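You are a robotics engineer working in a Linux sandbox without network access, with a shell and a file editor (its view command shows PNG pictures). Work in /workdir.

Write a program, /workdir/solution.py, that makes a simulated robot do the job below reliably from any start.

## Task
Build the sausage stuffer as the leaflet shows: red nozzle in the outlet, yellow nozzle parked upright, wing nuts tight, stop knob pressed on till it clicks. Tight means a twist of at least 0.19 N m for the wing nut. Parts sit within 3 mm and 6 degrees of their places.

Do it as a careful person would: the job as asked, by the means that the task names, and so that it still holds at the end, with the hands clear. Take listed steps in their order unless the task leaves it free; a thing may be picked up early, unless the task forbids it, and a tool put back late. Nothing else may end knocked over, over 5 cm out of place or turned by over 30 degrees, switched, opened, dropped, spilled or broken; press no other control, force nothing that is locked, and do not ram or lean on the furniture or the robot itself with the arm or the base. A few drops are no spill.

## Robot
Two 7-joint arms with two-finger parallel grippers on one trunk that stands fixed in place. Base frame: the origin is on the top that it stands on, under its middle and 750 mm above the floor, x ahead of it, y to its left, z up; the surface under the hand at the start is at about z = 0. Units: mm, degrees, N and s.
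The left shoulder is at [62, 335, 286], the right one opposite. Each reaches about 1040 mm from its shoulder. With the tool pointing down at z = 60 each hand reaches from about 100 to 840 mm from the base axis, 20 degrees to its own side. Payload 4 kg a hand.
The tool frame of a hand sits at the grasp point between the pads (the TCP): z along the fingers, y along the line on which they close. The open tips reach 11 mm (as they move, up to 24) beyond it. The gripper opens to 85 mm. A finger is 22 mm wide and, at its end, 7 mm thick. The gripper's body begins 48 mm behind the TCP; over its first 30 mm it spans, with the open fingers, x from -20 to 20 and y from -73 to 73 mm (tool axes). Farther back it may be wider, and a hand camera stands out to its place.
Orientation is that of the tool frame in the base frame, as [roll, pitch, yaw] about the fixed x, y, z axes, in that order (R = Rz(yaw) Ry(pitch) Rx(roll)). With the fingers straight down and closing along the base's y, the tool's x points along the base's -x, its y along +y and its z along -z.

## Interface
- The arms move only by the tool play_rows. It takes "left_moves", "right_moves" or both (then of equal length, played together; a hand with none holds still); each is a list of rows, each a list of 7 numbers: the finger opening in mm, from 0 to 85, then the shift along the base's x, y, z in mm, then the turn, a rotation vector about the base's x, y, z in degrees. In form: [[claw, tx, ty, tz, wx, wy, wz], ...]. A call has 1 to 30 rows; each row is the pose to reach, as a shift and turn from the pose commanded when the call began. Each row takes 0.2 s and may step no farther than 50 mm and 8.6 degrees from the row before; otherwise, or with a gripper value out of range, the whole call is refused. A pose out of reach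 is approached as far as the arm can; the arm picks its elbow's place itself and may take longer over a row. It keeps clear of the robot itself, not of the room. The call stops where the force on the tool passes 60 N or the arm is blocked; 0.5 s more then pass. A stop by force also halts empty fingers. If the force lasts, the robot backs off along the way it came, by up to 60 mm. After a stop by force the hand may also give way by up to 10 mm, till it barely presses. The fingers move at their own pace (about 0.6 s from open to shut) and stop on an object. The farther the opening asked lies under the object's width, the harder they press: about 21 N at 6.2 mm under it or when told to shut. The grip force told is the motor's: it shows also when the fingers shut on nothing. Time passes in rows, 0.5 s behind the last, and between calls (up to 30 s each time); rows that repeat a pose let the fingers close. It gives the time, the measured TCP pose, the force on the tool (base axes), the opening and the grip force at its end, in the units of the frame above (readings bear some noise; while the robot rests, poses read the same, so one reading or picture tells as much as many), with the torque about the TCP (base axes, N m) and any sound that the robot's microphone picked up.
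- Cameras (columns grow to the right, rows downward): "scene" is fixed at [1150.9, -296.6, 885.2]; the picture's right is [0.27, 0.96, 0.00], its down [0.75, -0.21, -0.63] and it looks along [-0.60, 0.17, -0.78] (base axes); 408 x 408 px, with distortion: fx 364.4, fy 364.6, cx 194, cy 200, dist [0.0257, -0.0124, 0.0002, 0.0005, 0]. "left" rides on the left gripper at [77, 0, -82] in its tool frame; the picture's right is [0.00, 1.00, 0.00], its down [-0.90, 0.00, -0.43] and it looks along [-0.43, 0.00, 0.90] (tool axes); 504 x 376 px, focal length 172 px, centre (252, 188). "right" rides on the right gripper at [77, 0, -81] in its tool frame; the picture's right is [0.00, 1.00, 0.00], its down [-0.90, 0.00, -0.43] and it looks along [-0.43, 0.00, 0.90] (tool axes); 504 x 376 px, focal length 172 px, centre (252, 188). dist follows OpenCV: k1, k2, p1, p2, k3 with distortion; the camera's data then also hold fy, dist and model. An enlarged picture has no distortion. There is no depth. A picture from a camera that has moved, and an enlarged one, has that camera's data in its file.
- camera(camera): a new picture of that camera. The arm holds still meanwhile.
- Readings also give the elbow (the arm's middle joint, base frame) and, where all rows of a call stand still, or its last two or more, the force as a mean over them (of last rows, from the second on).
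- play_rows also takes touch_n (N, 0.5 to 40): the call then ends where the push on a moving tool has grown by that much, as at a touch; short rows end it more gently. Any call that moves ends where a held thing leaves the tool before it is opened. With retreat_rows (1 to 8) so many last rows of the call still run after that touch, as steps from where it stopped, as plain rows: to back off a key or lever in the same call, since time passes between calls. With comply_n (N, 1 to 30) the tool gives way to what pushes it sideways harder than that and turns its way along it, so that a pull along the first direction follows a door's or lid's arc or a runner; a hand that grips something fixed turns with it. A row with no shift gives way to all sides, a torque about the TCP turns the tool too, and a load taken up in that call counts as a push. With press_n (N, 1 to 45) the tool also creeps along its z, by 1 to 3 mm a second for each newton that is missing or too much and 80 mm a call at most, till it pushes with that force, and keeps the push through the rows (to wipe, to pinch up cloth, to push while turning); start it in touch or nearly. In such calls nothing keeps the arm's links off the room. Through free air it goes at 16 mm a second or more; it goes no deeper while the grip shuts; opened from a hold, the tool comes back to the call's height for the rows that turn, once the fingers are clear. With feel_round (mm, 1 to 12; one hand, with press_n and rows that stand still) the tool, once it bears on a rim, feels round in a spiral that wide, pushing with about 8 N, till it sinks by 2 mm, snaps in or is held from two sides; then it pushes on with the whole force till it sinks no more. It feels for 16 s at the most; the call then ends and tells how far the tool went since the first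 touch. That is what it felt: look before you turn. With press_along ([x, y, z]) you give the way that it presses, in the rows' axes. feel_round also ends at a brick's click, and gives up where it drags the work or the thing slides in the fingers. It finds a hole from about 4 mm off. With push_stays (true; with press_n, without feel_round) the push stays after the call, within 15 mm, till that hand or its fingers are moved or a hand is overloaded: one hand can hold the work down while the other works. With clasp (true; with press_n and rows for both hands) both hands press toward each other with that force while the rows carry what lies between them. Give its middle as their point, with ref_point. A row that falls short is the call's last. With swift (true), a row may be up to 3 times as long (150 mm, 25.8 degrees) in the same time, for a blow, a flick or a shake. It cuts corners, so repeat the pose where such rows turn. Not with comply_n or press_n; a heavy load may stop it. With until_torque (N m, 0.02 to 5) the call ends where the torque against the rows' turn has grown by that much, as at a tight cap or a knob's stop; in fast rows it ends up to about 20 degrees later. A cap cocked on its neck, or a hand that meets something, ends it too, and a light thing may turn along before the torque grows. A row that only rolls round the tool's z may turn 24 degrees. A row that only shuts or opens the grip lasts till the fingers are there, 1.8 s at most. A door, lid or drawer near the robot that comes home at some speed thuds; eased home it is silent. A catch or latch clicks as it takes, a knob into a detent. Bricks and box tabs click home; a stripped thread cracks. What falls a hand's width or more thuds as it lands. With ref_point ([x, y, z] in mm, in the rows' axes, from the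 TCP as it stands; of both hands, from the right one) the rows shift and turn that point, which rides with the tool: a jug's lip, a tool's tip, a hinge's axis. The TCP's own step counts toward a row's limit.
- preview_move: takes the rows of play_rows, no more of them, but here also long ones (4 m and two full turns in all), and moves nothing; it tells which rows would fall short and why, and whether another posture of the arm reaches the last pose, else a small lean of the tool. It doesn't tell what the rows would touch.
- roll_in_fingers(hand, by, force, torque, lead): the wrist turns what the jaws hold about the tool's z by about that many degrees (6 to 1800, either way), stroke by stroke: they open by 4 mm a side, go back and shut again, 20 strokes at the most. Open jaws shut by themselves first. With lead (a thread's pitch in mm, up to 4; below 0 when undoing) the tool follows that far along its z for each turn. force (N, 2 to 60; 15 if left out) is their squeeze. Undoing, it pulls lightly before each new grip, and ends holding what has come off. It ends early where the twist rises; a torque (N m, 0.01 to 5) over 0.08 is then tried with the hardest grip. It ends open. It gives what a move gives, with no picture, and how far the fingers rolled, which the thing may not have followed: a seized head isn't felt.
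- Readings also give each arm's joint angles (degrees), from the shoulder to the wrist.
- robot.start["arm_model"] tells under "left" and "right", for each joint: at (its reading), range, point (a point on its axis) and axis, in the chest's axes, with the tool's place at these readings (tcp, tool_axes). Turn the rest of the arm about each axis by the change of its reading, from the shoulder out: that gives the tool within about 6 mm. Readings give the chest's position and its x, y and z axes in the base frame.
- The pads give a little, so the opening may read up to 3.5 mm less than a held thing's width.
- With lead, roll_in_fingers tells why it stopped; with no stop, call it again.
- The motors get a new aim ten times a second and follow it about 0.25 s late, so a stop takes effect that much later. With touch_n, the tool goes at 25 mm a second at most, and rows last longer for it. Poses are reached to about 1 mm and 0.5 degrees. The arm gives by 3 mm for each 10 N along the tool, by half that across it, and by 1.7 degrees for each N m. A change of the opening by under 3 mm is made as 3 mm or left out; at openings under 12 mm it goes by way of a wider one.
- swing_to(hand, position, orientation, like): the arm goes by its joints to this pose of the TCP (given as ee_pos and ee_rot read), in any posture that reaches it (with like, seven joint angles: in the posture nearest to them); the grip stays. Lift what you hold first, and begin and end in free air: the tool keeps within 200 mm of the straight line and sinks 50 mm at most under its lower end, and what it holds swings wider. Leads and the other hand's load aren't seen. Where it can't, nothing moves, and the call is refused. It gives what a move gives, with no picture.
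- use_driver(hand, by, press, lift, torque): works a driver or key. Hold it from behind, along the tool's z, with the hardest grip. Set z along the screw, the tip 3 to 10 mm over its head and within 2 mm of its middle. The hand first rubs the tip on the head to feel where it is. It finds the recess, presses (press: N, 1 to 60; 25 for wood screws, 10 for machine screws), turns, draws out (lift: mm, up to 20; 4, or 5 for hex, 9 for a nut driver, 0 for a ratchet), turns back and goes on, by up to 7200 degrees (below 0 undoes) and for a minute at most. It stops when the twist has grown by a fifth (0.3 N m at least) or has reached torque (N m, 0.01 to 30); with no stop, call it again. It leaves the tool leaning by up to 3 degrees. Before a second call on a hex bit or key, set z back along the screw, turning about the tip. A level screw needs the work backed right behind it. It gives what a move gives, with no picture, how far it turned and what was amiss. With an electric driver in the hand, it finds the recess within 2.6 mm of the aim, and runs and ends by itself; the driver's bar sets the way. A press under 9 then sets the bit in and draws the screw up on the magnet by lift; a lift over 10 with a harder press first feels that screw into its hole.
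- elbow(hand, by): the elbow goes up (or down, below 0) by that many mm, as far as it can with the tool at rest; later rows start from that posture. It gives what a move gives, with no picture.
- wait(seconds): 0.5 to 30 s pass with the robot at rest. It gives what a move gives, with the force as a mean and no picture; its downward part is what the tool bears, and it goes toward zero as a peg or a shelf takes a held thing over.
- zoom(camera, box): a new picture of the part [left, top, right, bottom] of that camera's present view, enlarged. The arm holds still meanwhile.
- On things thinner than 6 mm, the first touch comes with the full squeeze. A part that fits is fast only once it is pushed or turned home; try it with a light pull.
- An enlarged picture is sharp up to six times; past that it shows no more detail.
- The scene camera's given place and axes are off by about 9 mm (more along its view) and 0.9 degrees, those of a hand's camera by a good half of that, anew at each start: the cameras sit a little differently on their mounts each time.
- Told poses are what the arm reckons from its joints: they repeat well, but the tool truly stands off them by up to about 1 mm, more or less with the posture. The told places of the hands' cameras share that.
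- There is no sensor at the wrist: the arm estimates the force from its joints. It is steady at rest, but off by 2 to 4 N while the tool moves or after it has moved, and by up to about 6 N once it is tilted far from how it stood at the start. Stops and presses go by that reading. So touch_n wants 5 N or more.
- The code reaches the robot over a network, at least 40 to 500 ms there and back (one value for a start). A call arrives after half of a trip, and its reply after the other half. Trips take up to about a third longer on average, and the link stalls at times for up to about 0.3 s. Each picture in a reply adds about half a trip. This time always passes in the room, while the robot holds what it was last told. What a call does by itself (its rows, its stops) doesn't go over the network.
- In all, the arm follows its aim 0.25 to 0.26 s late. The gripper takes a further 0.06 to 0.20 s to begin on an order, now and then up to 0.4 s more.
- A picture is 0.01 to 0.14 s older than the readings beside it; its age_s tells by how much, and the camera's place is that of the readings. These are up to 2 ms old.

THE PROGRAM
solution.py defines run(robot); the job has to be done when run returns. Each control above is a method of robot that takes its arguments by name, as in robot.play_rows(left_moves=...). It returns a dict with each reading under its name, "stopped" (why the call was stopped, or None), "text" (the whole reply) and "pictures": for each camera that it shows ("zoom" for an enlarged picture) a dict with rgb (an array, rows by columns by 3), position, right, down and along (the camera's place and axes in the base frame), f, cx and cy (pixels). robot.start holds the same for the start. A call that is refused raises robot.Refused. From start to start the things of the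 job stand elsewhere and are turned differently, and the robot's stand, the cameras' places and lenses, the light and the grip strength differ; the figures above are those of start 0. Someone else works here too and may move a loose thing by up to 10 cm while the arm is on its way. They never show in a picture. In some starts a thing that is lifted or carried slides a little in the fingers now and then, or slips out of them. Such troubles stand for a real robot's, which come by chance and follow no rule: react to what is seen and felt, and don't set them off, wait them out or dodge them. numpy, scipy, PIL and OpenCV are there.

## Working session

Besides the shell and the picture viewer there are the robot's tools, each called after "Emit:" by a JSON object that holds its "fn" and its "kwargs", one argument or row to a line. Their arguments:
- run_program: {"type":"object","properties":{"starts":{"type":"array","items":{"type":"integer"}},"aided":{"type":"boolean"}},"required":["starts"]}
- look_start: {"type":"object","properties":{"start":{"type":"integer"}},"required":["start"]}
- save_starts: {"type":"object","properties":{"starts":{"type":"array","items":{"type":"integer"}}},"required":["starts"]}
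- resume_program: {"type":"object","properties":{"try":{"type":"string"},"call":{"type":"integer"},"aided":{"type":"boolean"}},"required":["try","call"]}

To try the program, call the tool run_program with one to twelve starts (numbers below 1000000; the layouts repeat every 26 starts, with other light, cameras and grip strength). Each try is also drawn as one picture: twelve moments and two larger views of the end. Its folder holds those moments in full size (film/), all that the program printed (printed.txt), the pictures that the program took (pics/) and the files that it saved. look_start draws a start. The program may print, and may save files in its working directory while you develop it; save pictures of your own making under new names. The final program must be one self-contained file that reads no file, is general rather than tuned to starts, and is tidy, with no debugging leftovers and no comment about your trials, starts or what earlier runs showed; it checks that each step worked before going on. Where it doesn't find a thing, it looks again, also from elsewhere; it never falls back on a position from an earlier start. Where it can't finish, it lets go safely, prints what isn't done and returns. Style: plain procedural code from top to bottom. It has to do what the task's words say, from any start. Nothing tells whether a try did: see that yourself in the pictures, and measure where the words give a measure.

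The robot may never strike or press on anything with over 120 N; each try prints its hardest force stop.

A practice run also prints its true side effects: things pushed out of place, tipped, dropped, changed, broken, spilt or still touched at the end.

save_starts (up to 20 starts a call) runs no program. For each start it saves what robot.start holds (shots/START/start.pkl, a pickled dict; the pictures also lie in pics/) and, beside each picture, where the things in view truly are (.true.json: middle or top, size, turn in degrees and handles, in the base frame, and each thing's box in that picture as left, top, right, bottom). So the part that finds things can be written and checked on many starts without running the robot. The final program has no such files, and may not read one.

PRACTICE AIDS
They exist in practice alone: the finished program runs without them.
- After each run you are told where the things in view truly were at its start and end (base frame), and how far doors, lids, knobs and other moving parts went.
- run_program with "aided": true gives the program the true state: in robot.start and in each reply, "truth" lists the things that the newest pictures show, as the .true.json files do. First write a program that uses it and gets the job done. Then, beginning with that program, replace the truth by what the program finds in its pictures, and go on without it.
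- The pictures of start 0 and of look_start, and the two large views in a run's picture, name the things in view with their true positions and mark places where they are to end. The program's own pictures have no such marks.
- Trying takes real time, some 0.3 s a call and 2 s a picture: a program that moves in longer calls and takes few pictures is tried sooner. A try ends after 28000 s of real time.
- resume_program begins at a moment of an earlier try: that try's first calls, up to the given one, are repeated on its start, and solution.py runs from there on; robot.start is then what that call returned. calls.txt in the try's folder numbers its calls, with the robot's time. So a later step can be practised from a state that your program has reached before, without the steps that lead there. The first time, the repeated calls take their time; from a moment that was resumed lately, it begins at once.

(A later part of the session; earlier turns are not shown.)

```bash
cd /workdir && cat src/scene.py src/parts.py src/dbg.py
```

```text
# ---------------------------------------------------------------- getting to know the scene

PARTS = ("head", "barrel", "piston", "crank", "red nozzle", "yellow nozzle", "gasket", "fork",
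         "washer 1", "washer 2", "knob", "nut 1", "nut 2")


def kind_of(name):
    return name.rstrip(" 12")


def wake(robot):
    STATE["robot"], STATE["reading"] = robot, robot.start
    for hand in HANDS:
        CAMERAS[hand] = dict(shape=[], pose=np.eye(4))
        pic = as_picture(hand, robot.start["pictures"][hand])
        STATE["mount"][hand] = inv(tool(hand)) @ pic["told"], pic["f"], pic["centre"], np.array(pic["rgb"].shape[1::-1])
    for hand in HANDS:
        unwind(hand)


def over(hand, point, height, side):
    """A tool pose whose camera, on the side given as a heading, looks down on a point from about that height."""
    return raised(hand, shift(*point) @ pointing_down(side) @ shift(0.1 * height - 77, 0, 82 - height), 0)


def nearer_hand(point):
    return min(HANDS, key=lambda hand: norm((point - SHOULDERS[hand])[:2]) - 100 * (hand == STATE["active"]))


def view_pads(hand):
    pics = [look(hand, apply(tool(hand), [0, side * (width(hand) / 2 + 4), -6]), 30) for side in (-1, 1)]
    return pics, calibrate_on_pads(hand, pics)


def find_bed(hand):
    plane = lattice((120, -650), (950, 650), 6) + BOARD_THICK * Z
    for point in ((450, 0, 0), (450, 280, 0), (400, -180, 0), (620, 100, 0)):
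        travel(hand, over(hand, point, 500, -20))
        bed, sure = find("bed", [look(hand, point, 320)], plane)
        if sure > LIKELY:
            WORLD["bed"] = dict(bed, seat=np.eye(4))
            return
    raise Trouble("the stuffer's bed was not found")


def calibrate(hand, pad_pics, pads):
    """Sets a hand's camera right by its own pads and by the bed seen from two sides."""
    bed, pics = WORLD["bed"], []
    centre = apply(bed["pose"], [15, 0, 60])
    for side in (-35, 35):
        travel(hand, raised(hand, shift(*bed["pose"][:3, 3]) @ pointing_down(heading(centre - SHOULDERS[hand]) + side), 345))
        pics.append(look(hand, centre, 120))
    narrow_down(bed, pics, 16, (X, Y), None, Z, 8)
    fit([([bed], [5, 5, 2, 0.05, 0.05, 2]), ([CAMERAS[hand]], [1, 1, 1, 0.5, 0.5, 0.5]), ([pads], [0.05] * 6)],
        pad_pics + pics, (3, 2, 1, 0.5, 0.25, 0.15))
    bed["pose"] = shift(*bed["pose"][:3, 3]) @ turn(z=heading(bed["pose"][:3, 0]))
    note(hand, 'cam', p6(CAMERAS[hand]['pose']), 'bed', p6(bed['pose']), match(bed, pics), match(pads, pad_pics))  # dev
    if match(bed, pics) < LIKELY:
        raise Trouble(f"the {hand} camera does not show the bed where it was found")


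def survey(hand, stops, twist=0):
    """Close and wide pictures from above of the board and its surroundings, taken at stops along its length."""
    frame, close, wide = WORLD.get("board", WORLD["bed"])["pose"], [], []
    side = min((wrap(heading(way * frame[:3, 1])) for way in (-1, 1)), key=abs)
    for along in stops:
        travel(hand, over(hand, apply(frame, [along, -45, 0]), 470, side + twist))
        close += [look(hand, apply(frame, [along, across, 0]), 155) for across in (-150, 60)]
        wide.append(look(hand, frame[:3, 3], 2000))
    return close, wide


def find_parts(pics, least):
    """Adds to the known things those missing parts that the pictures show."""
    for name in PARTS:
        if name not in WORLD:
            thing, sure = find(kind_of(name), pics, board_plane(), STATE["not at"].get(kind_of(name), []))
            note('found', name, sure, inbed(thing['pose']))  # dev
            if sure > least:
                WORLD[name] = thing


def explore():
    """Sets both cameras right and finds the bed, the board, the leaflet and the parts."""
    close, wide, stops = [], [], {-360, -180, 0, 180, 360}
    for hand in HANDS:
        travel(hand, over(hand, (450, 0, 0), 500, -20 if hand == "left" else 20))
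        pads = view_pads(hand)
        if "bed" not in WORLD:
            find_bed(hand)
        calibrate(hand, *pads)
        mine = [along for along in stops if nearer_hand(apply(WORLD["bed"]["pose"], [along, 0, 0])) == hand or hand == "right"]
        stops -= set(mine)
        more = survey(hand, sorted(mine, key=abs))
        close, wide = close + more[0], wide + more[1]
    board, sure = find_board(wide)
    if sure < LIKELY:
        raise Trouble("the board was not found")
    WORLD["board"], WORLD["holders"] = board, new_thing("holders", board["pose"])
    leaflet, sure = find("leaflet", wide, board_plane(400, 10))
    note('leaflet', sure, inbed(leaflet['pose']))  # dev
    if sure > LIKELY:
        WORLD["leaflet"] = leaflet
    find_parts(close, LIKELY)
    for pic in close: shot(pic, [WORLD[n] for n in PARTS if n in WORLD], 'survey')  # dev


def search(name):
    """Looks for a part round where it was last seen, and then all over the board, from ever other sides."""
    last = STATE["last seen"].pop(name, None)
    pics = []
    for twist in (-30, 30) if last is not None else ():
        point, hand = last * [1, 1, 0], nearer_hand(last)
        travel(hand, over(hand, point, 440, heading(point - SHOULDERS[hand]) + twist))
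        pics += [look(hand, point, 170)]
    if pics:
        find_parts(pics, 0.62)
        for pic in pics: shot(pic, [WORLD[n] for n in PARTS if n in WORLD], 'search')  # dev
    for twist, stops in ((0, (-360, -180, 0, 180, 360)), (55, (-430, -270, -90, 90, 270, 430)), (-55, (-400, -200, 0, 200, 400))):
        if name not in WORLD:
            shares = {hand: [along for along in stops if nearer_hand(apply(WORLD["board"]["pose"], [along, 0, 0])) == hand]
                      for hand in HANDS}
            pics = [pic for hand in HANDS for pic in survey(hand, shares[hand], twist)[0]]
            find_parts(pics, LIKELY if twist >= 0 else 0.4)
    if name not in WORLD:
        raise Trouble("it is nowhere to be seen")


def forget(name):
    STATE["last seen"][name] = middle(WORLD[name])
    del WORLD[name]


# ---------------------------------------------------------------- close looks

def best_fit(thing, pics, options):
    """Keeps that of some (bonus, pose) options which the pictures bear out best. Gives its match."""
    scored = []
    for bonus, thing["pose"] in options:
        scored.append((match(thing, pics) + bonus, bonus, thing["pose"]))
    score, bonus, thing["pose"] = max(scored, key=lambda option: option[0])
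    return score - bonus


def at_rest(thing, eye):
    """The poses, seen alike from the eye, in which a thing lies on the floor or its holder."""
    kind, T = thing["kind"], thing["pose"]
    centre, up, usual = middle(thing), T[2, :3], RESTS[kind][0][2, :3]
    if kind in ROUND:
        usual = apply(turn(z=heading(up) - heading(usual)), usual)
    if angle_between(up, usual) < 6 and kind != "fork":
        T = about(centre, tip_onto(T[:3, :3] @ usual, Z)) @ T
    lowest = min(apply(T, hull_points(body))[:, 2].min() for body in thing["shape"])
    ray = (eye - centre) / (eye - centre)[2]
    floors = {floor_under(centre), floor_under(centre) + HOLDER_HEIGHTS.get(kind, 0)}
    return [shift(*ray * (floor - lowest)) @ T for floor in floors if abs(floor - lowest) < 14]


def settle(thing, pics, reach):
    """Fits a thing that lies about to close pictures of it. Gives the match."""
    options = []
    for bonus, thing["pose"] in [(0.0, thing["pose"])] + [(0.05, T) for T in at_rest(thing, aim(pics[0]))]:
        narrow_down(thing, pics, reach, (X, Y), middle(thing), Z, reach)
        fit([([thing], [1.5, 1.5, 0.5, 0.6, 0.6, 3])], pics, (0.6, 0.35, 0.2))
        options.append((bonus, thing["pose"]))
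    if best_fit(thing, pics, options) < 1:
        fit([([thing], [3, 3, 3, 8, 8, 8])], pics, (1.5, 1, 0.7, 0.5, 0.3, 0.2))
        options.append((-0.08, thing["pose"]))
    return best_fit(thing, pics, options)


def settle_held(thing, pics):
    """Fits the pose of a thing in the fingers, where it may have slid or swung. Gives the match."""
    start, sigma = thing["pose"], [0.6, 0.4, 0.6, 0.8, 1.5, 0.8]
    fit([([thing], sigma)], pics, (0.8, 0.5, 0.3, 0.2))
    options = [(0.06, thing["pose"])]
    for reach, swing in ((4, 5), (14, 25)):
        if best_fit(thing, pics, options) < (1.05 if reach < 5 else 0.8):
            thing["pose"] = start
            narrow_down(thing, pics, reach, (X, Z), 12 * Z, Y, swing)
            fit([([thing], np.multiply(sigma, 3))], pics, (0.5, 0.3, 0.2, 0.2))
            options.append((0.0, thing["pose"]))
    return best_fit(thing, pics, options)


def assembly():
    return [WORLD["bed"]] + [thing for thing in WORLD.values() if "seat" in thing and thing["kind"] != "bed"]


def follow_bed():
    for thing in assembly():
        thing["pose"] = WORLD["bed"]["pose"] @ thing["seat"]


def check_bed(hand):
    """Fits the bed, with all that is on it, to a new picture; where it has moved, it is searched for."""
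    bed = WORLD["bed"]
    follow_bed()
    start, centre = bed["pose"], apply(bed["pose"], [15, 0, 90])
    pics = [look(hand, centre, 130)]
    fit([(assembly(), [1.2, 1.2, 0.6, 0.01, 0.01, 0.6])], pics, (1.5, 0.8, 0.4, 0.25))
    if match(bed, pics) < 0.6:
        options = [(0.05, bed["pose"])]
        pics.append(look(hand, centre, 260))
        for reach, swing in ((10, 8), (110, 35)):
            whole = new_thing("bed", start, shape=bed["shape"])
            others = {name: WORLD.pop(name) for name in list(WORLD) if "seat" in WORLD[name]}
            narrow_down(whole, pics, reach, (X, Y), None, Z, swing)
            WORLD.update(others)
            bed["pose"] = whole["pose"]
            follow_bed()
            fit([(assembly(), [1.2, 1.2, 0.6, 0.01, 0.01, 0.6])], pics, (0.8, 0.4, 0.25))
            options.append((0.0, bed["pose"]))
        best_fit(bed, pics, options)
        follow_bed()
    note('bed', p6(inv(start) @ bed['pose']), match(bed, pics))  # dev
    if match(bed, pics) < 0.6: shot(pics[0], assembly(), 'bed')  # dev
    if match(bed, pics) < 0.3:
        bed["pose"] = start
        follow_bed()
        raise Trouble("the bed does not show where it stood")


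# ---------------------------------------------------------------- the parts, each in its own frame

ALONG_X = turn(y=90)
ROD_Y, ROD_TOP, BOARD_THICK = 66.0, 200.6, 12.0
OUTLET_X, OUTLET_Z = 85.1, 35.0


def mirrored(half):
    return half + [(-x, y) for x, y in half[::-1]]


def nozzle(outer, inner, colour):
    return [lathe([(8.7, 0), (10.3, 0), (11.9, 1.5), (11.9, 25.2), (16.9, 25.2), (16.9, 29.4), (11.8, 29.4), (11.8, 38),
                   (outer, 60), (outer, 115), (inner, 115), (inner, 60), (8.7, 38)], colour=colour)]


def both_sides(make):
    return [body for side in (-1, 1) for body in make(side)]


UPRIGHT_PLATE = turn(z=90) @ turn(x=90)
SHAPES = {
    "bed": [box(-59.6, 101.4, -84.6, 84.6, 0, 11, "green"), tube(0, 46, 11, 49, colour="green"),
            lathe([(0, 49), (36.35, 49), (36.35, 58.6), (34.3, 62.2), (0, 62.2)]), tube(0, 11.9, 62.15, 62.25),
            lathe([(11.9, 44.5), (20.1, 44.5), (20.1, OUTLET_X), (13.8, OUTLET_X), (11.9, OUTLET_X - 2)],
                  shift(z=OUTLET_Z) @ ALONG_X, "green"),
            tube(12.6, 16.7, 11, 27, shift(72.5, -60.2), "green")]
    + both_sides(lambda s: [tube(0, 7.8, 11, 17, shift(y=s * ROD_Y), "green"),
                            box(78.6, 99.7, s * 25.1, s * 29.8, 11, 49.1, "green"),
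                            box(95.7, 99.7, s * 18.7, s * 25.1, 11, 49.1, "green"),
                            lathe([(0, 17), (3.9, 17), (3.9, ROD_TOP - 1.2), (3.1, ROD_TOP), (0, ROD_TOP)],
                                  shift(y=s * ROD_Y))]),
    "board": [box(-430, 450, -215, 125, -BOARD_THICK, 0)],
    "holders": [box(-392, -385, -95, 12, 0, 8), box(-356, -349, -95, 12, 0, 8), tube(13, 19, 0, 14, shift(184, -161)),
                box(100, 106, -198, -142, 0, 16), box(111, 117, -198, -142, 0, 16),
                box(278, 286, -173, -138, 0, 14), box(365, 373, -173, -138, 0, 14),
                tube(0, 6, 0, 8, shift(-125, -170)), tube(0, 3.3, 8, 17, shift(-125, -170)),
                tube(0, 6, 0, 8, shift(-70, -170)), tube(0, 3.3, 8, 17, shift(-70, -170))],
    "leaflet": [prism([(-96.5, 0), (96.5, 0), (54, 265)], 420, UPRIGHT_PLATE, "grey")],
    "gasket": [tube(37, 43, 0, 6, colour="red")],
    "barrel": [tube(37.75, 40.1, 0, 120.2, colour="black")],
    "piston": [lathe([(0, 0), (35, 0), (36.3, 2.5), (36.2, 14.9), (0, 14.9)], colour="white"),
               lathe([(0, 14.9), (5.85, 14.9), (5.85, 181), (4.4, 184.1), (0, 184.1)])],
    "head": [tube(6.5, 36, 0, 6), tube(6.5, 46, 6, 16, colour="green"),
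             lathe([(6.5, 16), (21, 16), (21, 49), (19, 52), (6.5, 52)], colour="green"),
             lathe([(0, 15), (14, 15), (14, 30), (9.2, 34), (9.2, 54), (0, 54)], shift(z=34) @ turn(y=-90), "green"),
             lathe([(0, 54), (5.9, 54), (5.9, 84.4), (5, 85.6), (0, 85.6)], shift(z=34) @ turn(y=-90))]
    + both_sides(lambda s: [tube(4.45, 13, 6, 16, shift(y=s * ROD_Y), "green"),
                            box(-11, 11, s * 43, s * 60, 6, 16, "green")]),
    "washer": [tube(4.5, 11.5, 0, 4, colour="black")],
    "nut": [tube(4.3, 9, 0, 12, colour="brass")]
    + both_sides(lambda s: [prism([(s * 8, 2.6), (s * 16, 7), (s * 19, 17), (s * 16, 21), (s * 11, 20), (s * 7, 12)],
                                  4, UPRIGHT_PLATE, "brass")]),
    "knob": [lathe([(6, 0), (13, 0), (13, 19.5), (10, 25), (5, 27.2), (0, 28), (0, 11.3), (6, 11.3)], colour="black")],
    "crank": [lathe([(6.4, 1.5), (7.5, 0), (13, 0), (13, 30.2), (6.4, 30.2)], colour="green"),
              box(9, 75.7, -7.7, 7.7, 23.4, 28.9, "green"),
              lathe([(0, 29), (7.8, 29), (12.5, 44), (12.5, 82), (8.6, 90), (0, 90)], shift(70))],
    "red nozzle": nozzle(10.25, 8.4, "red"),
    "yellow nozzle": nozzle(6.4, 4.5, "yellow"),
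    "fork": [prism(mirrored([(13, 36), (13, 3), (15.5, 0), (21.5, 0), (24, 3), (24, 46), (13, 46), (13, 66), (10, 70)]), 4, UPRIGHT_PLATE, "brass")],
}
ROUND = ("gasket", "barrel", "piston", "washer", "knob", "red nozzle", "yellow nozzle")
SMALL = ("washer", "nut", "knob")


def surface(shape, spacing):
    """Points spread over a shape's skin, with the colour of each."""
    points, colours = [], []
    for body in shape:
        a = body["outline"]
        rim = np.concatenate([np.linspace(p, q, int(norm(q - p) / spacing) + 1, endpoint=False)
                              for p, q in zip(a, np.roll(a, -1, 0))])
        if body["kind"] == "lathe":
            local = [(r * np.cos(t), r * np.sin(t), z) for r, z in rim
                     for t in np.linspace(0, 2 * np.pi, 4 * int(np.pi / 2 * r / spacing + 1), endpoint=False)]
        else:
            half = body["depth"] / 2
            grid = np.stack(np.meshgrid(*(np.arange(lo + spacing / 2, hi, spacing) for lo, hi in zip(a.min(0), a.max(0)))))
            cap = grid[:, outline_distance(body, grid) < 0].T
            local = [(x, y, z) for z in np.linspace(-half, half, int(2 * half / spacing) + 2) for x, y in rim]
            local += [(x, y, z) for z in (-half, half) for x, y in cap]
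        points.append(apply(body["place"], local))
        colours += [body["colour"] or ""] * len(local)
    points = np.concatenate(points)
    outside = distance(shape, points) > -0.6
    return points[outside], np.array(colours)[outside]


# ---------------------------------------------------------------- the hand

def tip_reach(width):
    """How far the finger tips stand beyond the TCP; they swing on links."""
    return np.sqrt(57.15 ** 2 - (width / 2 - 5.7) ** 2) - 32.5


@lru_cache(maxsize=128)
def pad_shape(width):
    tip = tip_reach(width)
    outline = mirrored([(11, tip - 37.5)] + [(6.3 + 4.7 * np.cos(a), tip - 4.7 + 4.7 * np.sin(a))
                                            for a in np.radians([0, 22.5, 45, 67.5, 90])])
    return both_sides(lambda s: [prism(outline, 1.6, shift(y=s * (width / 2 + 0.8)) @ turn(x=90)),
                                 prism(outline, 5.0, shift(y=s * (width / 2 + 4.1)) @ turn(x=90))])


@lru_cache(maxsize=128)
def link_shape(width):
    """What lies behind the pads: finger bones, links and palm."""
    h, tip = width / 2, tip_reach(width)
    outer = max(h + 32, 66)
    return both_sides(lambda s: [
        box(-8, 8, s * (h + 6.6), s * (h + 13), tip - 42, tip - 7),
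        prism([(s * (h + 1), tip - 37), (s * (h + 13), tip - 38), (s * (h + 14), tip - 47), (s * 22, -85), (s * 5, -85),
               (s * (h - 1), tip - 46)], 39, UPRIGHT_PLATE),
        prism([(s * (h + 10), tip - 41), (s * (h + 32), tip - 45), (s * outer, -72), (s * (outer - 8), -92), (s * 25, -92)],
              22, UPRIGHT_PLATE)]) + [prism(mirrored([(22, -48), (40, -76), (40, -92)]), 36, UPRIGHT_PLATE)]


WRIST_SHAPE = [lathe([(0, -78), (30, -78), (42, -100), (46, -142), (46, -340), (0, -340)]),
               box(25, 75, -9, 9, -135, -90), box(58, 104, -17, 17, -116, -70), box(25, 84, -47, 47, -182, -146),
               box(-56, -30, -16, 16, -135, -98)]


@lru_cache(maxsize=128)
def hand_points(width):
    """Points on the hand's skin, each with the room in mm that it should keep round it."""
    skins = [(pad_shape(width), 4.5, 0.2), (link_shape(width), 7, 2.0), (WRIST_SHAPE, 14, 7.0)]
    return np.concatenate([np.insert(surface(shape, spacing)[0], 3, room, axis=1) for shape, spacing, room in skins])


@lru_cache(maxsize=None)
def skin(kind, spacing):
    return surface(SHAPES[kind], spacing)


# ---- development only
import pickle, base64, time, traceback, zlib
LOG = []; DBG = dict(calls=0, n=0, t=time.process_time())
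np.set_printoptions(precision=2, suppress=True, linewidth=200)
_ask = ask
def ask(name, **kw):
    DBG['calls'] += 1
    r = _ask(name, **kw)
    LOG.append((name, kw, {k: v for k, v in r.items() if k != 'truth'}))
    if 'truth' in r and r['truth']: DBG['truth'] = r['truth']
    extra = [l for l in r['text'].split('\n') if not any(l.startswith(p) for p in ('clock', 'left_', 'right_', 'chest', 'left joints', 'right joints', 'truth'))]
    if name not in ('zoom', 'camera') and extra: note(name, ' | '.join(extra)[:400])
    return r
def note(*a):
    line = '[%d %.0fs] ' % (DBG['calls'], STATE['reading']['clock']) + ' '.join(('%.2f' % x) if isinstance(x, float) else str(x) for x in a)
    open('notes.txt', 'a').write(line + '\n')
def p6(T): return np.r_[T[:3, 3], rotvec(T)]
def inbed(T): return p6(inv(WORLD['bed']['pose'])@T)
def shot(pic, things, label=''):
    aim(pic)
    im = np.clip(pic['rgb'] * (110 / max(np.median(pic['rgb']), 55)), 0, 255).astype(np.uint8).copy()
    for t in things:
        for p in visible_edges(pic, t['shape'], placed(t, pic['tools']), [] if t['kind'] == 'pads' else screens_in(pic, [t]))[1]:
            cv2.circle(im, tuple((p * 16).astype(int)), 11, (255, 0, 255), -1, cv2.LINE_AA, 4)
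    cv2.putText(im, '%d %s' % (DBG['calls'], label), (4, 14), 0, 0.5, (255, 255, 0), 1, cv2.LINE_AA)
    cv2.imwrite('o_%04d_%d.jpg' % (DBG['calls'], DBG['n'] % 10), im[..., ::-1], [1, 88]); DBG['n'] += 1
def checkpoint(label):
    w = {n: {k: v for k, v in t.items() if k != 'shape'} for n, t in WORLD.items()}
    pickle.dump((w, CAMERAS, {k: v for k, v in STATE.items() if k not in ('robot', 'reading')}, DBG['calls']), open('cp_%s.pkl' % label.replace(' ', '_'), 'wb'))
    note('checkpoint', label, 'cpu %.0f' % (time.process_time() - DBG['t']))
def restore(robot, blobs):
    if 'left_ee_pos' not in robot.start: first = robot.wait(seconds=0.5)
    else: first = robot.start
    blob = blobs[min(blobs, key=lambda t: abs(t - first['clock']))]
    w, cams, st, calls = pickle.loads(zlib.decompress(base64.b64decode(blob)))
    for n, t in w.items(): WORLD[n] = dict(t, shape=SHAPES[t['kind']])
    CAMERAS.update(cams); STATE.update(st); STATE['robot'] = robot; STATE['reading'] = first; DBG['calls'] = calls + (first is not robot.start)
def dump(): pickle.dump(LOG, open('log.pkl', 'wb'))
_mount = mount
def mount(name):
    if not WORLD.get(name, {}).get('done'): checkpoint(name)
    _mount(name)
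_print = print
def print(*a):
    note('PRINT', *a); _print('%.0f' % STATE['reading']['clock'], *a)
_run = run
def run(robot):
    try:
        if BLOB:
            restore(robot, BLOB); globals().update(wake=lambda robot: None, explore=lambda: None)
        _run(robot)
    except Exception: note(traceback.format_exc()); _print(traceback.format_exc()[-600:])
    note('end cpu %.0f' % (time.process_time() - DBG['t'])); _print('end %.0f' % STATE['reading']['clock']); dump()
```

```bash
cd /workdir && cat src/geo.py src/see.py
```

```text
from functools import lru_cache
from itertools import product

import cv2
import numpy as np
from scipy.spatial.transform import Rotation

X, Y, Z = np.eye(3)


# ---------------------------------------------------------------- poses (4 x 4, mm, degrees)

def shift(x=0.0, y=0.0, z=0.0):
    T = np.eye(4)
    T[:3, 3] = x, y, z
    return T


def turn(x=0.0, y=0.0, z=0.0):
    T = np.eye(4)
    T[:3, :3] = cv2.Rodrigues(np.radians(np.array([x, y, z], float)))[0]
    return T


def inv(T):
    return np.linalg.inv(T)


def apply(T, points):
    return np.asarray(points, float) @ T[:3, :3].T + T[:3, 3]


def rotvec(T):
    return Rotation.from_matrix(T[:3, :3]).as_rotvec(degrees=True)


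def norm(v):
    return np.linalg.norm(v, axis=-1)


def unit(v):
    return v / np.maximum(norm(v), 1e-9)[..., None]


def heading(v):
    return np.degrees(np.arctan2(v[1], v[0]))


def wrap(angle):
    return (angle + 180) % 360 - 180


def angle_between(a, b):
    return np.degrees(np.arccos(np.clip(unit(a) @ unit(b), -1, 1)))


def tip_onto(a, b):
    """The smallest turn that takes the direction a to b."""
    return turn(*unit(np.cross(a, b) + 1e-9 * np.cross(a, [0.6, 0.8, 0])) * angle_between(a, b))


def about(point, T):
    return shift(*point) @ T @ shift(*-np.asarray(point))


# ---------------------------------------------------------------- shapes

def solid(kind, outline, place, depth=0.0, colour=None):
    """A body: an outline of (r, z) turned round z, or an outline of (x, y) drawn out along z."""
    outline = np.array(outline, float)
    x, y = outline.T
    if x @ np.roll(y, -1) < y @ np.roll(x, -1):
        outline = outline[::-1]
    if kind == "lathe":
        bounds = [(-x.max(), -x.max(), y.min()), (x.max(), x.max(), y.max())]
    else:
        bounds = [(x.min(), y.min(), -depth / 2), (x.max(), y.max(), depth / 2)]
    corners = apply(place, list(product(*np.transpose(bounds))))
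    return dict(kind=kind, outline=outline, place=place, back=inv(place), depth=depth, colour=colour,
                bounds=np.array(bounds), corners=corners)


def lathe(outline, place=np.eye(4), colour=None):
    return solid("lathe", outline, place, colour=colour)


def tube(inner, outer, low, high, place=np.eye(4), colour=None):
    return lathe([(inner, low), (outer, low), (outer, high), (inner, high)], place, colour)


def prism(outline, depth, place=np.eye(4), colour=None):
    return solid("prism", outline, place, depth, colour)


def box(x0, x1, y0, y1, z0, z1, colour=None):
    return prism([(x0, y0), (x1, y0), (x1, y1), (x0, y1)], abs(z1 - z0), shift(z=(z0 + z1) / 2), colour)


def outline_distance(body, q):
    """Signed distance of plane points from a body's outline, read from a table that is made at first use."""
    if "table" not in body:
        outline = body["outline"].copy()
        if body["kind"] == "lathe":
            outline[outline[:, 0] == 0, 0] = -9
        low = outline.min(0) - 8
        cell = max(0.1, np.ptp(outline, axis=0).max() / 1200)
        mask = np.zeros(((outline.max(0) + 8 - low) / cell).astype(int)[::-1] + 1, np.uint8)
        cv2.fillPoly(mask, [np.round((outline - low) / cell * 16).astype(np.int32)], 1, shift=4)
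        table = cv2.distanceTransform(1 - mask, cv2.DIST_L2, 5) - cv2.distanceTransform(mask, cv2.DIST_L2, 5)
        body["table"] = (table + mask) * cell, low, cell
    table, low, cell = body["table"]
    col, row = (q[0] - low[0]) / cell, (q[1] - low[1]) / cell
    c, r = np.clip(col, 0, table.shape[1] - 1), np.clip(row, 0, table.shape[0] - 1)
    near = table[(r + 0.5).astype(int), (c + 0.5).astype(int)]
    far = np.hypot(col - c, row - r) * cell
    return np.where(far > 0, np.maximum(far + 8, np.hypot(far, near)), near)


def body_distance(body, local):
    x, y, z = np.moveaxis(local, -1, 0)
    if body["kind"] == "lathe":
        return outline_distance(body, (np.hypot(x, y), z))
    a, b = outline_distance(body, (x, y)), np.abs(z) - body["depth"] / 2
    return np.where((a > 0) & (b > 0), np.hypot(a, b), np.maximum(a, b))


def distance(shape, points):
    """Signed distance of points (in the shape's frame) from a list of bodies."""
    return np.min([body_distance(body, apply(body["back"], points)) for body in shape], axis=0)


def corners(shape, T):
    return apply(T, np.concatenate([body["corners"] for body in shape]))


def hull_points(body):
    if "hull" not in body:
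        if body["kind"] == "lathe":
            local = [(r * np.cos(t), r * np.sin(t), z) for r, z in body["outline"] for t in np.arange(24) * np.pi / 12]
        else:
            local = [(x, y, z * body["depth"]) for x, y in body["outline"] for z in (-0.5, 0.5)]
        body["hull"] = apply(body["place"], local)
    return body["hull"]


def body_edges(body, eye, round_count, line_count):
    """Points along the creases and the contour of a body: place, direction, length, and whether they can show."""
    e = apply(body["back"], eye)
    a = body["outline"]
    b = np.roll(a, -1, 0)
    normal = unit(b - a)[:, ::-1] * [1, -1]
    before = np.roll(normal, 1, 0)
    sharp = (normal * before).sum(1) < 0.87
    share = (np.arange(line_count) + 0.5) / line_count
    out = []

    def line(p, q, shows):
        out.append((p + share[:, None] * (q - p), np.tile(unit(q - p), (line_count, 1)),
                    np.full(line_count, norm(q - p) / line_count), np.full(line_count, shows)))

    if body["kind"] == "lathe":
        angles = np.arange(round_count) * 2 * np.pi / round_count
        radial = np.column_stack([np.cos(angles), np.sin(angles), 0 * angles])
        along = np.cross(Z, radial)
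        for i, (r, z) in enumerate(a):
            if r > 0:
                sight = np.column_stack([radial @ e - r, np.full(round_count, e[2] - z)])
                one, two = sight @ normal[i] > 0, sight @ before[i] > 0
                out.append((r * radial + z * Z, along, np.full(round_count, 2 * np.pi * r / round_count),
                            (one | two) if sharp[i] else (one != two)))
            if normal[i, 0] > 0.3:
                cos = (r - (e[2] - z) * normal[i, 1] / normal[i, 0]) / max(np.hypot(e[0], e[1]), 1e-6)
                for side in (-1, 1):
                    t = np.arctan2(e[1], e[0]) + side * np.arccos(np.clip(cos, -1, 1))
                    way = np.array([np.cos(t), np.sin(t), 0])
                    line(r * way + z * Z, b[i, 0] * way + b[i, 1] * Z, abs(cos) < 1)
    else:
        half = body["depth"] / 2
        for i in range(len(a)):
            one, two = (e[:2] - a[i]) @ normal[i] > 0, (e[:2] - a[i]) @ before[i] > 0
            line(np.r_[a[i], -half], np.r_[a[i], half], (one or two) if sharp[i] else (one != two))
            for z in (-half, half):
                line(np.r_[a[i], z], np.r_[b[i], z], one or (e[2] - z) * z > 0)
    points, ways, lengths, shows = (np.concatenate(column) for column in zip(*out))
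    return apply(body["place"], points), ways @ body["place"][:3, :3].T, lengths, shows


def shape_edges(shape, eye, round_count=48, line_count=10):
    return [np.concatenate(column) for column in zip(*(body_edges(body, eye, round_count, line_count) for body in shape))]


def hidden(points, eye, screens):
    """Which points are hidden from the eye by screens, a list of (shape, pose)."""
    covered = np.zeros(len(points), bool)
    way, length = unit(eye - points), norm(eye - points)
    for shape, T in screens:
        back = inv(T)
        for body in shape:
            B = body["back"] @ back
            start, along = apply(B, points), way @ B[:3, :3].T + 1e-9
            one, two = (body["bounds"][0] - start) / along, (body["bounds"][1] - start) / along
            near = np.maximum(np.minimum(one, two).max(1), 0.6)
            far = np.minimum(np.maximum(one, two).min(1), length - 30)
            i = np.flatnonzero((far > near + 0.3) & ~covered)
            if len(i):
                count = int(np.clip((far - near)[i].max() / 1.5, 6, 60))
                steps = near[i, None] + (far - near)[i, None] * (np.arange(count) + 0.5) / count
                covered[i] = (body_distance(body, start[i, None] + steps[..., None] * along[i, None]) < -0.25).any(1)
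    return covered


# ---------------------------------------------------------------- pictures

def project(pic, points):
    """Pixel places of base points, and their depths."""
    local = apply(inv(pic["pose"]), points)
    depth = np.maximum(local[..., 2], 1.0)
    return local[..., :2] / depth[..., None] * pic["f"] + pic["centre"], depth


def sample(image, pixels):
    flat = np.asarray(pixels, np.float32).reshape(-1, 2)
    padded = np.zeros((-(-len(flat) // 1024) * 1024 + 1024, 2), np.float32)
    padded[:len(flat)] = flat
    values = cv2.remap(image, padded.reshape(-1, 1024, 2), None, cv2.INTER_LINEAR, borderMode=cv2.BORDER_REPLICATE)
    return values.reshape(len(padded), -1)[:len(flat)].reshape(pixels.shape[:-1] + image.shape[2:])


def inside(pic, pixels, rim=2):
    height, width = pic["rgb"].shape[:2]
    return ((pixels >= rim) & (pixels <= [width - 1 - rim, height - 1 - rim])).all(-1)


def edge_profile(pic, pixels, normals, reach):
    """Strength (0 to 1) of the edges met along each normal, with the offsets in pixels at which it is read."""
    pitch = max(0.5, reach / 16)
    offsets = np.arange(-np.ceil(reach / pitch) - 3, np.ceil(reach / pitch) + 4) * pitch
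    blur = max(0.7, round(pitch * 0.8))
    if blur not in pic["blurred"]:
        pic["blurred"][blur] = cv2.GaussianBlur(np.log(pic["rgb"].astype(np.float32) + 14), (0, 0), blur)
    across = pixels[:, None] + offsets[:, None] * normals[:, None]
    along = (normals[:, ::-1] * [1, -1])[:, None] * max(1.5, blur)
    values = sum(sample(pic["blurred"][blur], across + k * along) for k in (-2, -1, 0, 1, 2)) / 5
    slope = (values[:, 2:] - values[:, :-2]) / (2 * pitch) * (blur + 0.6)
    grey = slope.mean(-1)
    return np.sqrt(grey ** 2 + 3 * ((slope - grey[..., None]) ** 2).mean(-1)), offsets[1:-1]


def match_edges(pic, pixels, normals, spread):
    """For each model point the offset of the likely picture edge along its normal, and how sure that is."""
    strength, offsets = edge_profile(pic, pixels, normals, 2.5 * spread + 1)
    left, mid, right = strength[:, :-2], strength[:, 1:-1], strength[:, 2:]
    peak = (mid > left) & (mid >= right)
    place = offsets[1:-1] + (offsets[1] - offsets[0]) * (left - right) / np.minimum(2 * (left - 2 * mid + right), -1e-9) * peak
    weight = peak * mid ** 3 / (mid ** 3 + 0.03 ** 3) * (0.5 + np.minimum(mid, 0.25) * 2) * np.exp(-0.5 * (place / spread) ** 2)
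    total = (weight ** 2).sum(1) + 1e-9
    return (weight ** 2 * place).sum(1) / total, weight.max(1)


# ---------------------------------------------------------------- fitting shapes to pictures

HANDS = ("left", "right")
WORLD = {}
CAMERAS = {}


def new_thing(kind, pose, hand=None, shape=None):
    """A thing's pose is in the base frame, or in the tool frame of the hand that holds it."""
    return dict(kind=kind, shape=SHAPES[kind] if shape is None else shape, pose=pose, hand=hand)


def placed(thing, tools):
    return tools[thing["hand"]] @ thing["pose"] if thing["hand"] else thing["pose"]


def bounds(thing):
    ends = corners(thing["shape"], np.eye(4))
    return ends.min(0), ends.max(0)


def size(thing):
    return norm(np.ptp(bounds(thing), axis=0)) / 2


def aim(pic):
    pic["pose"] = pic["told"] @ CAMERAS[pic["camera"]]["pose"]
    return pic["pose"][:3, 3]


def screens_in(pic, but=()):
    """All that may hide something in a picture."""
    screens = [(thing["shape"], placed(thing, pic["tools"])) for thing in WORLD.values()
               if not any(thing is other for other in but)]
    for hand, width in pic["widths"].items():
        screens.append((pad_shape(round(width, 1)) + link_shape(round(width)), pic["tools"][hand]))
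        if hand != pic["camera"]:
            screens.append((WRIST_SHAPE, pic["tools"][hand]))
    return screens


def visible_edges(pic, shape, T, screens, fine=True):
    """The edge points of a shape that a picture shows: base points, pixels, normals there, and lengths in pixels."""
    eye = pic["pose"][:3, 3]
    points, ways, lengths, shows = shape_edges(shape, apply(inv(T), eye), *((48, 10) if fine else (24, 5)))
    points, ways, lengths = points[shows], ways[shows] @ T[:3, :3].T, lengths[shows]
    world = apply(T, points)
    pixels, depth = project(pic, world)
    keep = inside(pic, pixels, 4) & (depth > 30) & (distance(shape, points) > -0.35)
    keep[keep] = ~hidden(world[keep], eye, [(shape, T)] + screens)
    along = (project(pic, world[keep] + 0.1 * ways[keep])[0] - pixels[keep]) * 10
    return world[keep], pixels[keep], unit(along)[:, ::-1] * [1, -1], norm(along) * lengths[keep]


def nudged(T, step, centre):
    return shift(*step[:3]) @ about(centre, turn(*step[3:])) @ T


def fit(groups, pics, spreads):
    """Moves groups of things, or cameras, till the things' edges lie on those of the pictures.

    A group is (things, sigma): they move as one, by about sigma (three shifts and three turns) at most.
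    The spreads, in mm, say how far from the model an edge is looked for in each round."""
    prior = 1 / np.concatenate([sigma for _, sigma in groups]).astype(float) ** 2
    moved = np.zeros(len(prior))
    for spread in spreads:
        blocks = []
        for pic in pics:
            aim(pic)
            for k, (things, _) in enumerate(groups):
                for thing in things:
                    if thing["shape"]:
                        blocks.append(fit_block(pic, thing, k, groups, spread))
        blocks = [block for block in blocks if block]
        step = np.zeros(len(prior))
        for _ in range(3):
            H, g = np.diag(prior), -prior * (moved + step)
            for pic, pixels, normals, J, weight, reach in blocks:
                offset, sure = match_edges(pic, pixels + normals * (J @ step)[:, None], normals, reach)
                w = weight * sure
                H, g = H + (J.T * w) @ J, g + (J.T * w) @ offset
            step += np.linalg.solve(H, g)
        moved += step
        for (things, _), part in zip(groups, step.reshape(-1, 6)):
            centre = things[0]["pose"][:3, 3].copy()
            for thing in things:
                thing["pose"] = nudged(thing["pose"], part, centre)
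    for pic in pics:
        aim(pic)


def fit_block(pic, thing, k, groups, spread):
    """The edge points of one thing in one picture, and how they move across their edges with each unknown."""
    if thing["kind"] == "pads" and thing["hand"] != pic["camera"]:
        return None
    screens = [] if thing["kind"] == "pads" else screens_in(pic, [thing])
    world, pixels, normals, lengths = visible_edges(pic, thing["shape"], placed(thing, pic["tools"]), screens)
    if len(world) < 5:
        return None
    local = apply(inv(pic["pose"]), world)
    pull = np.column_stack([normals, -(normals * local[:, :2]).sum(1) / local[:, 2]]) * pic["f"] / local[:, 2:]
    pull = pull @ pic["pose"][:3, :3].T
    J = np.zeros((len(world), 6 * len(groups)))
    for i, (things, _) in enumerate(groups):
        if i == k:
            frame, sign = pic["tools"][thing["hand"]] if thing["hand"] else np.eye(4), 1
        elif things[0] is CAMERAS[pic["camera"]]:
            frame, sign = pic["told"], -1
        else:
            continue
        way = sign * pull @ frame[:3, :3]
        arm = apply(inv(frame), world) - things[0]["pose"][:3, 3]
        J[:, 6 * i:6 * i + 6] = np.column_stack([way, np.radians(np.cross(arm, way))])
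    scale = pic["f"] / np.median(local[:, 2])
    weight = np.minimum(lengths / 6, 2)
    weight *= min(1, 1.2 * size(thing) / weight.sum()) / max(max(spread, 0.2) * scale, 1.2) ** 2
    return pic, pixels, normals, J, weight, max(spread * scale, 0.9)


def edge_maps(pic, blur):
    """Direction of the picture's edges as a doubled angle, weak edges counting less, smeared over blur pixels."""
    blur = max(round(2 * np.log2(max(blur, 0.7))), -1)
    if blur not in pic["edges"]:
        size = 2 ** (blur / 2)
        smooth = cv2.GaussianBlur(np.log(pic["rgb"].astype(np.float32) + 14), (0, 0), max(0.8, size / 2))
        grey = smooth.mean(-1, keepdims=True)
        layers = np.concatenate([grey, smooth - grey], -1)
        gx, gy = (cv2.Sobel(layers, cv2.CV_32F, *order) / 8 * (max(0.8, size / 2) + 0.6) for order in ((1, 0), (0, 1)))
        xx, yy, xy = (gx * gx).sum(-1), (gy * gy).sum(-1), (gx * gy).sum(-1)
        field = np.dstack([xx - yy, 2 * xy]) / (xx + yy + 0.04 ** 2)[..., None]
        pic["edges"][blur] = cv2.GaussianBlur(field, (0, 0), size * 0.7)
    return pic["edges"][blur]


def edge_scores(pic, world, normals, lengths, shifts, blur):
    """For each shift of the edge points, the length of edge (in pixels) that the picture bears out."""
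    field = sample(edge_maps(pic, blur), project(pic, world + shifts[:, None])[0])
    doubled = np.column_stack([normals[:, 0] ** 2 - normals[:, 1] ** 2, 2 * normals[:, 0] * normals[:, 1]])
    return (field * doubled).sum(-1) @ lengths


def grid(reach, step, axes=(X, Y)):
    line = np.arange(-np.ceil(reach / step), np.ceil(reach / step) + 1) * step
    steps = np.array(list(product(line, repeat=len(axes))))
    return steps[norm(steps) <= reach + step / 2] @ np.array(axes)


def scan(thing, pics, poses, shifts, step):
    """The best of some poses, each tried with all the shifts, by the edges that the pictures bear out."""
    best = (-np.inf, thing["pose"])
    screens = [screens_in(pic, [thing]) for pic in pics]
    for T in poses:
        scores = np.zeros(len(shifts))
        for pic, in_front in zip(pics, screens):
            aim(pic)
            frame = pic["tools"][thing["hand"]] if thing["hand"] else np.eye(4)
            world, _, normals, lengths = visible_edges(pic, thing["shape"], frame @ T, in_front, False)
            if len(world):
                scale = pic["f"] / np.median(project(pic, world)[1])
                scores += edge_scores(pic, world, normals, lengths, shifts @ frame[:3, :3].T, 0.6 * step * scale)
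                scores -= 0.1 * lengths.sum()
        if scores.max() > best[0]:
            best = scores.max(), shift(*shifts[np.argmax(scores)]) @ T
    return best


def narrow_down(thing, pics, reach, axes, pivot=None, axis=Z, swing=0):
    """Scans ever more finely for a thing, up to reach mm along the axes and swing degrees about an axis."""
    radius = size(thing) * 2 / 3
    pivot = apply(inv(thing["pose"]), thing["pose"][:3, 3] if pivot is None else pivot)
    while True:
        step = max(reach / (6 if len(axes) < 3 else 4), 0.35)
        count = int(min(np.ceil(swing / np.degrees(1.3 * step / radius)), 9))
        centre = apply(thing["pose"], pivot)
        poses = [about(centre, turn(*axis * angle)) @ thing["pose"] for angle in np.linspace(-swing, swing, 2 * count + 1)]
        thing["pose"] = scan(thing, pics, poses, grid(reach, step, axes), step)[1]
        if step < 0.55:
            return
        reach, swing = 1.8 * step, 1.3 * swing / max(count, 1)


def agreement(thing, pics):
    """The share (0 to 1) of a thing's visible edges that the pictures bear out."""
    found = total = 0.0
    for pic in pics:
        aim(pic)
        screens = [] if thing["kind"] == "pads" else screens_in(pic, [thing])
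        world, pixels, normals, lengths = visible_edges(pic, thing["shape"], placed(thing, pic["tools"]), screens)
        if len(world):
            scale = pic["f"] / np.median(project(pic, world)[1])
            found += edge_scores(pic, world, normals, lengths, np.zeros((1, 3)), max(0.3 * scale, 0.7))[0]
            total += lengths.sum()
    return found / max(total, 40)


def calibrate_on_pads(hand, pics):
    """A first correction of a hand camera's told place, from where it sees its own finger pads."""
    pads = new_thing("pads", np.eye(4), hand, pad_shape(round(pics[0]["widths"][hand], 1)))
    for reach, step in ((17, 1.2), (2.5, 0.5)):
        shifts = grid(reach, step, (X, Y, 1.5 * Z))
        scores = 0
        for pic in pics:
            aim(pic)
            world, _, normals, lengths = visible_edges(pic, pads["shape"], pic["tools"][hand], [], False)
            scores = scores + edge_scores(pic, world, normals, lengths, -shifts @ pic["told"][:3, :3].T, 5 * step)
        CAMERAS[hand]["pose"] = shift(*shifts[np.argmax(scores)]) @ CAMERAS[hand]["pose"]
    fit([([CAMERAS[hand]], [2, 2, 2, 0.5, 0.5, 0.5]), ([pads], [0.05] * 6)], pics, (0.6, 0.4, 0.25, 0.15))
    return pads
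```

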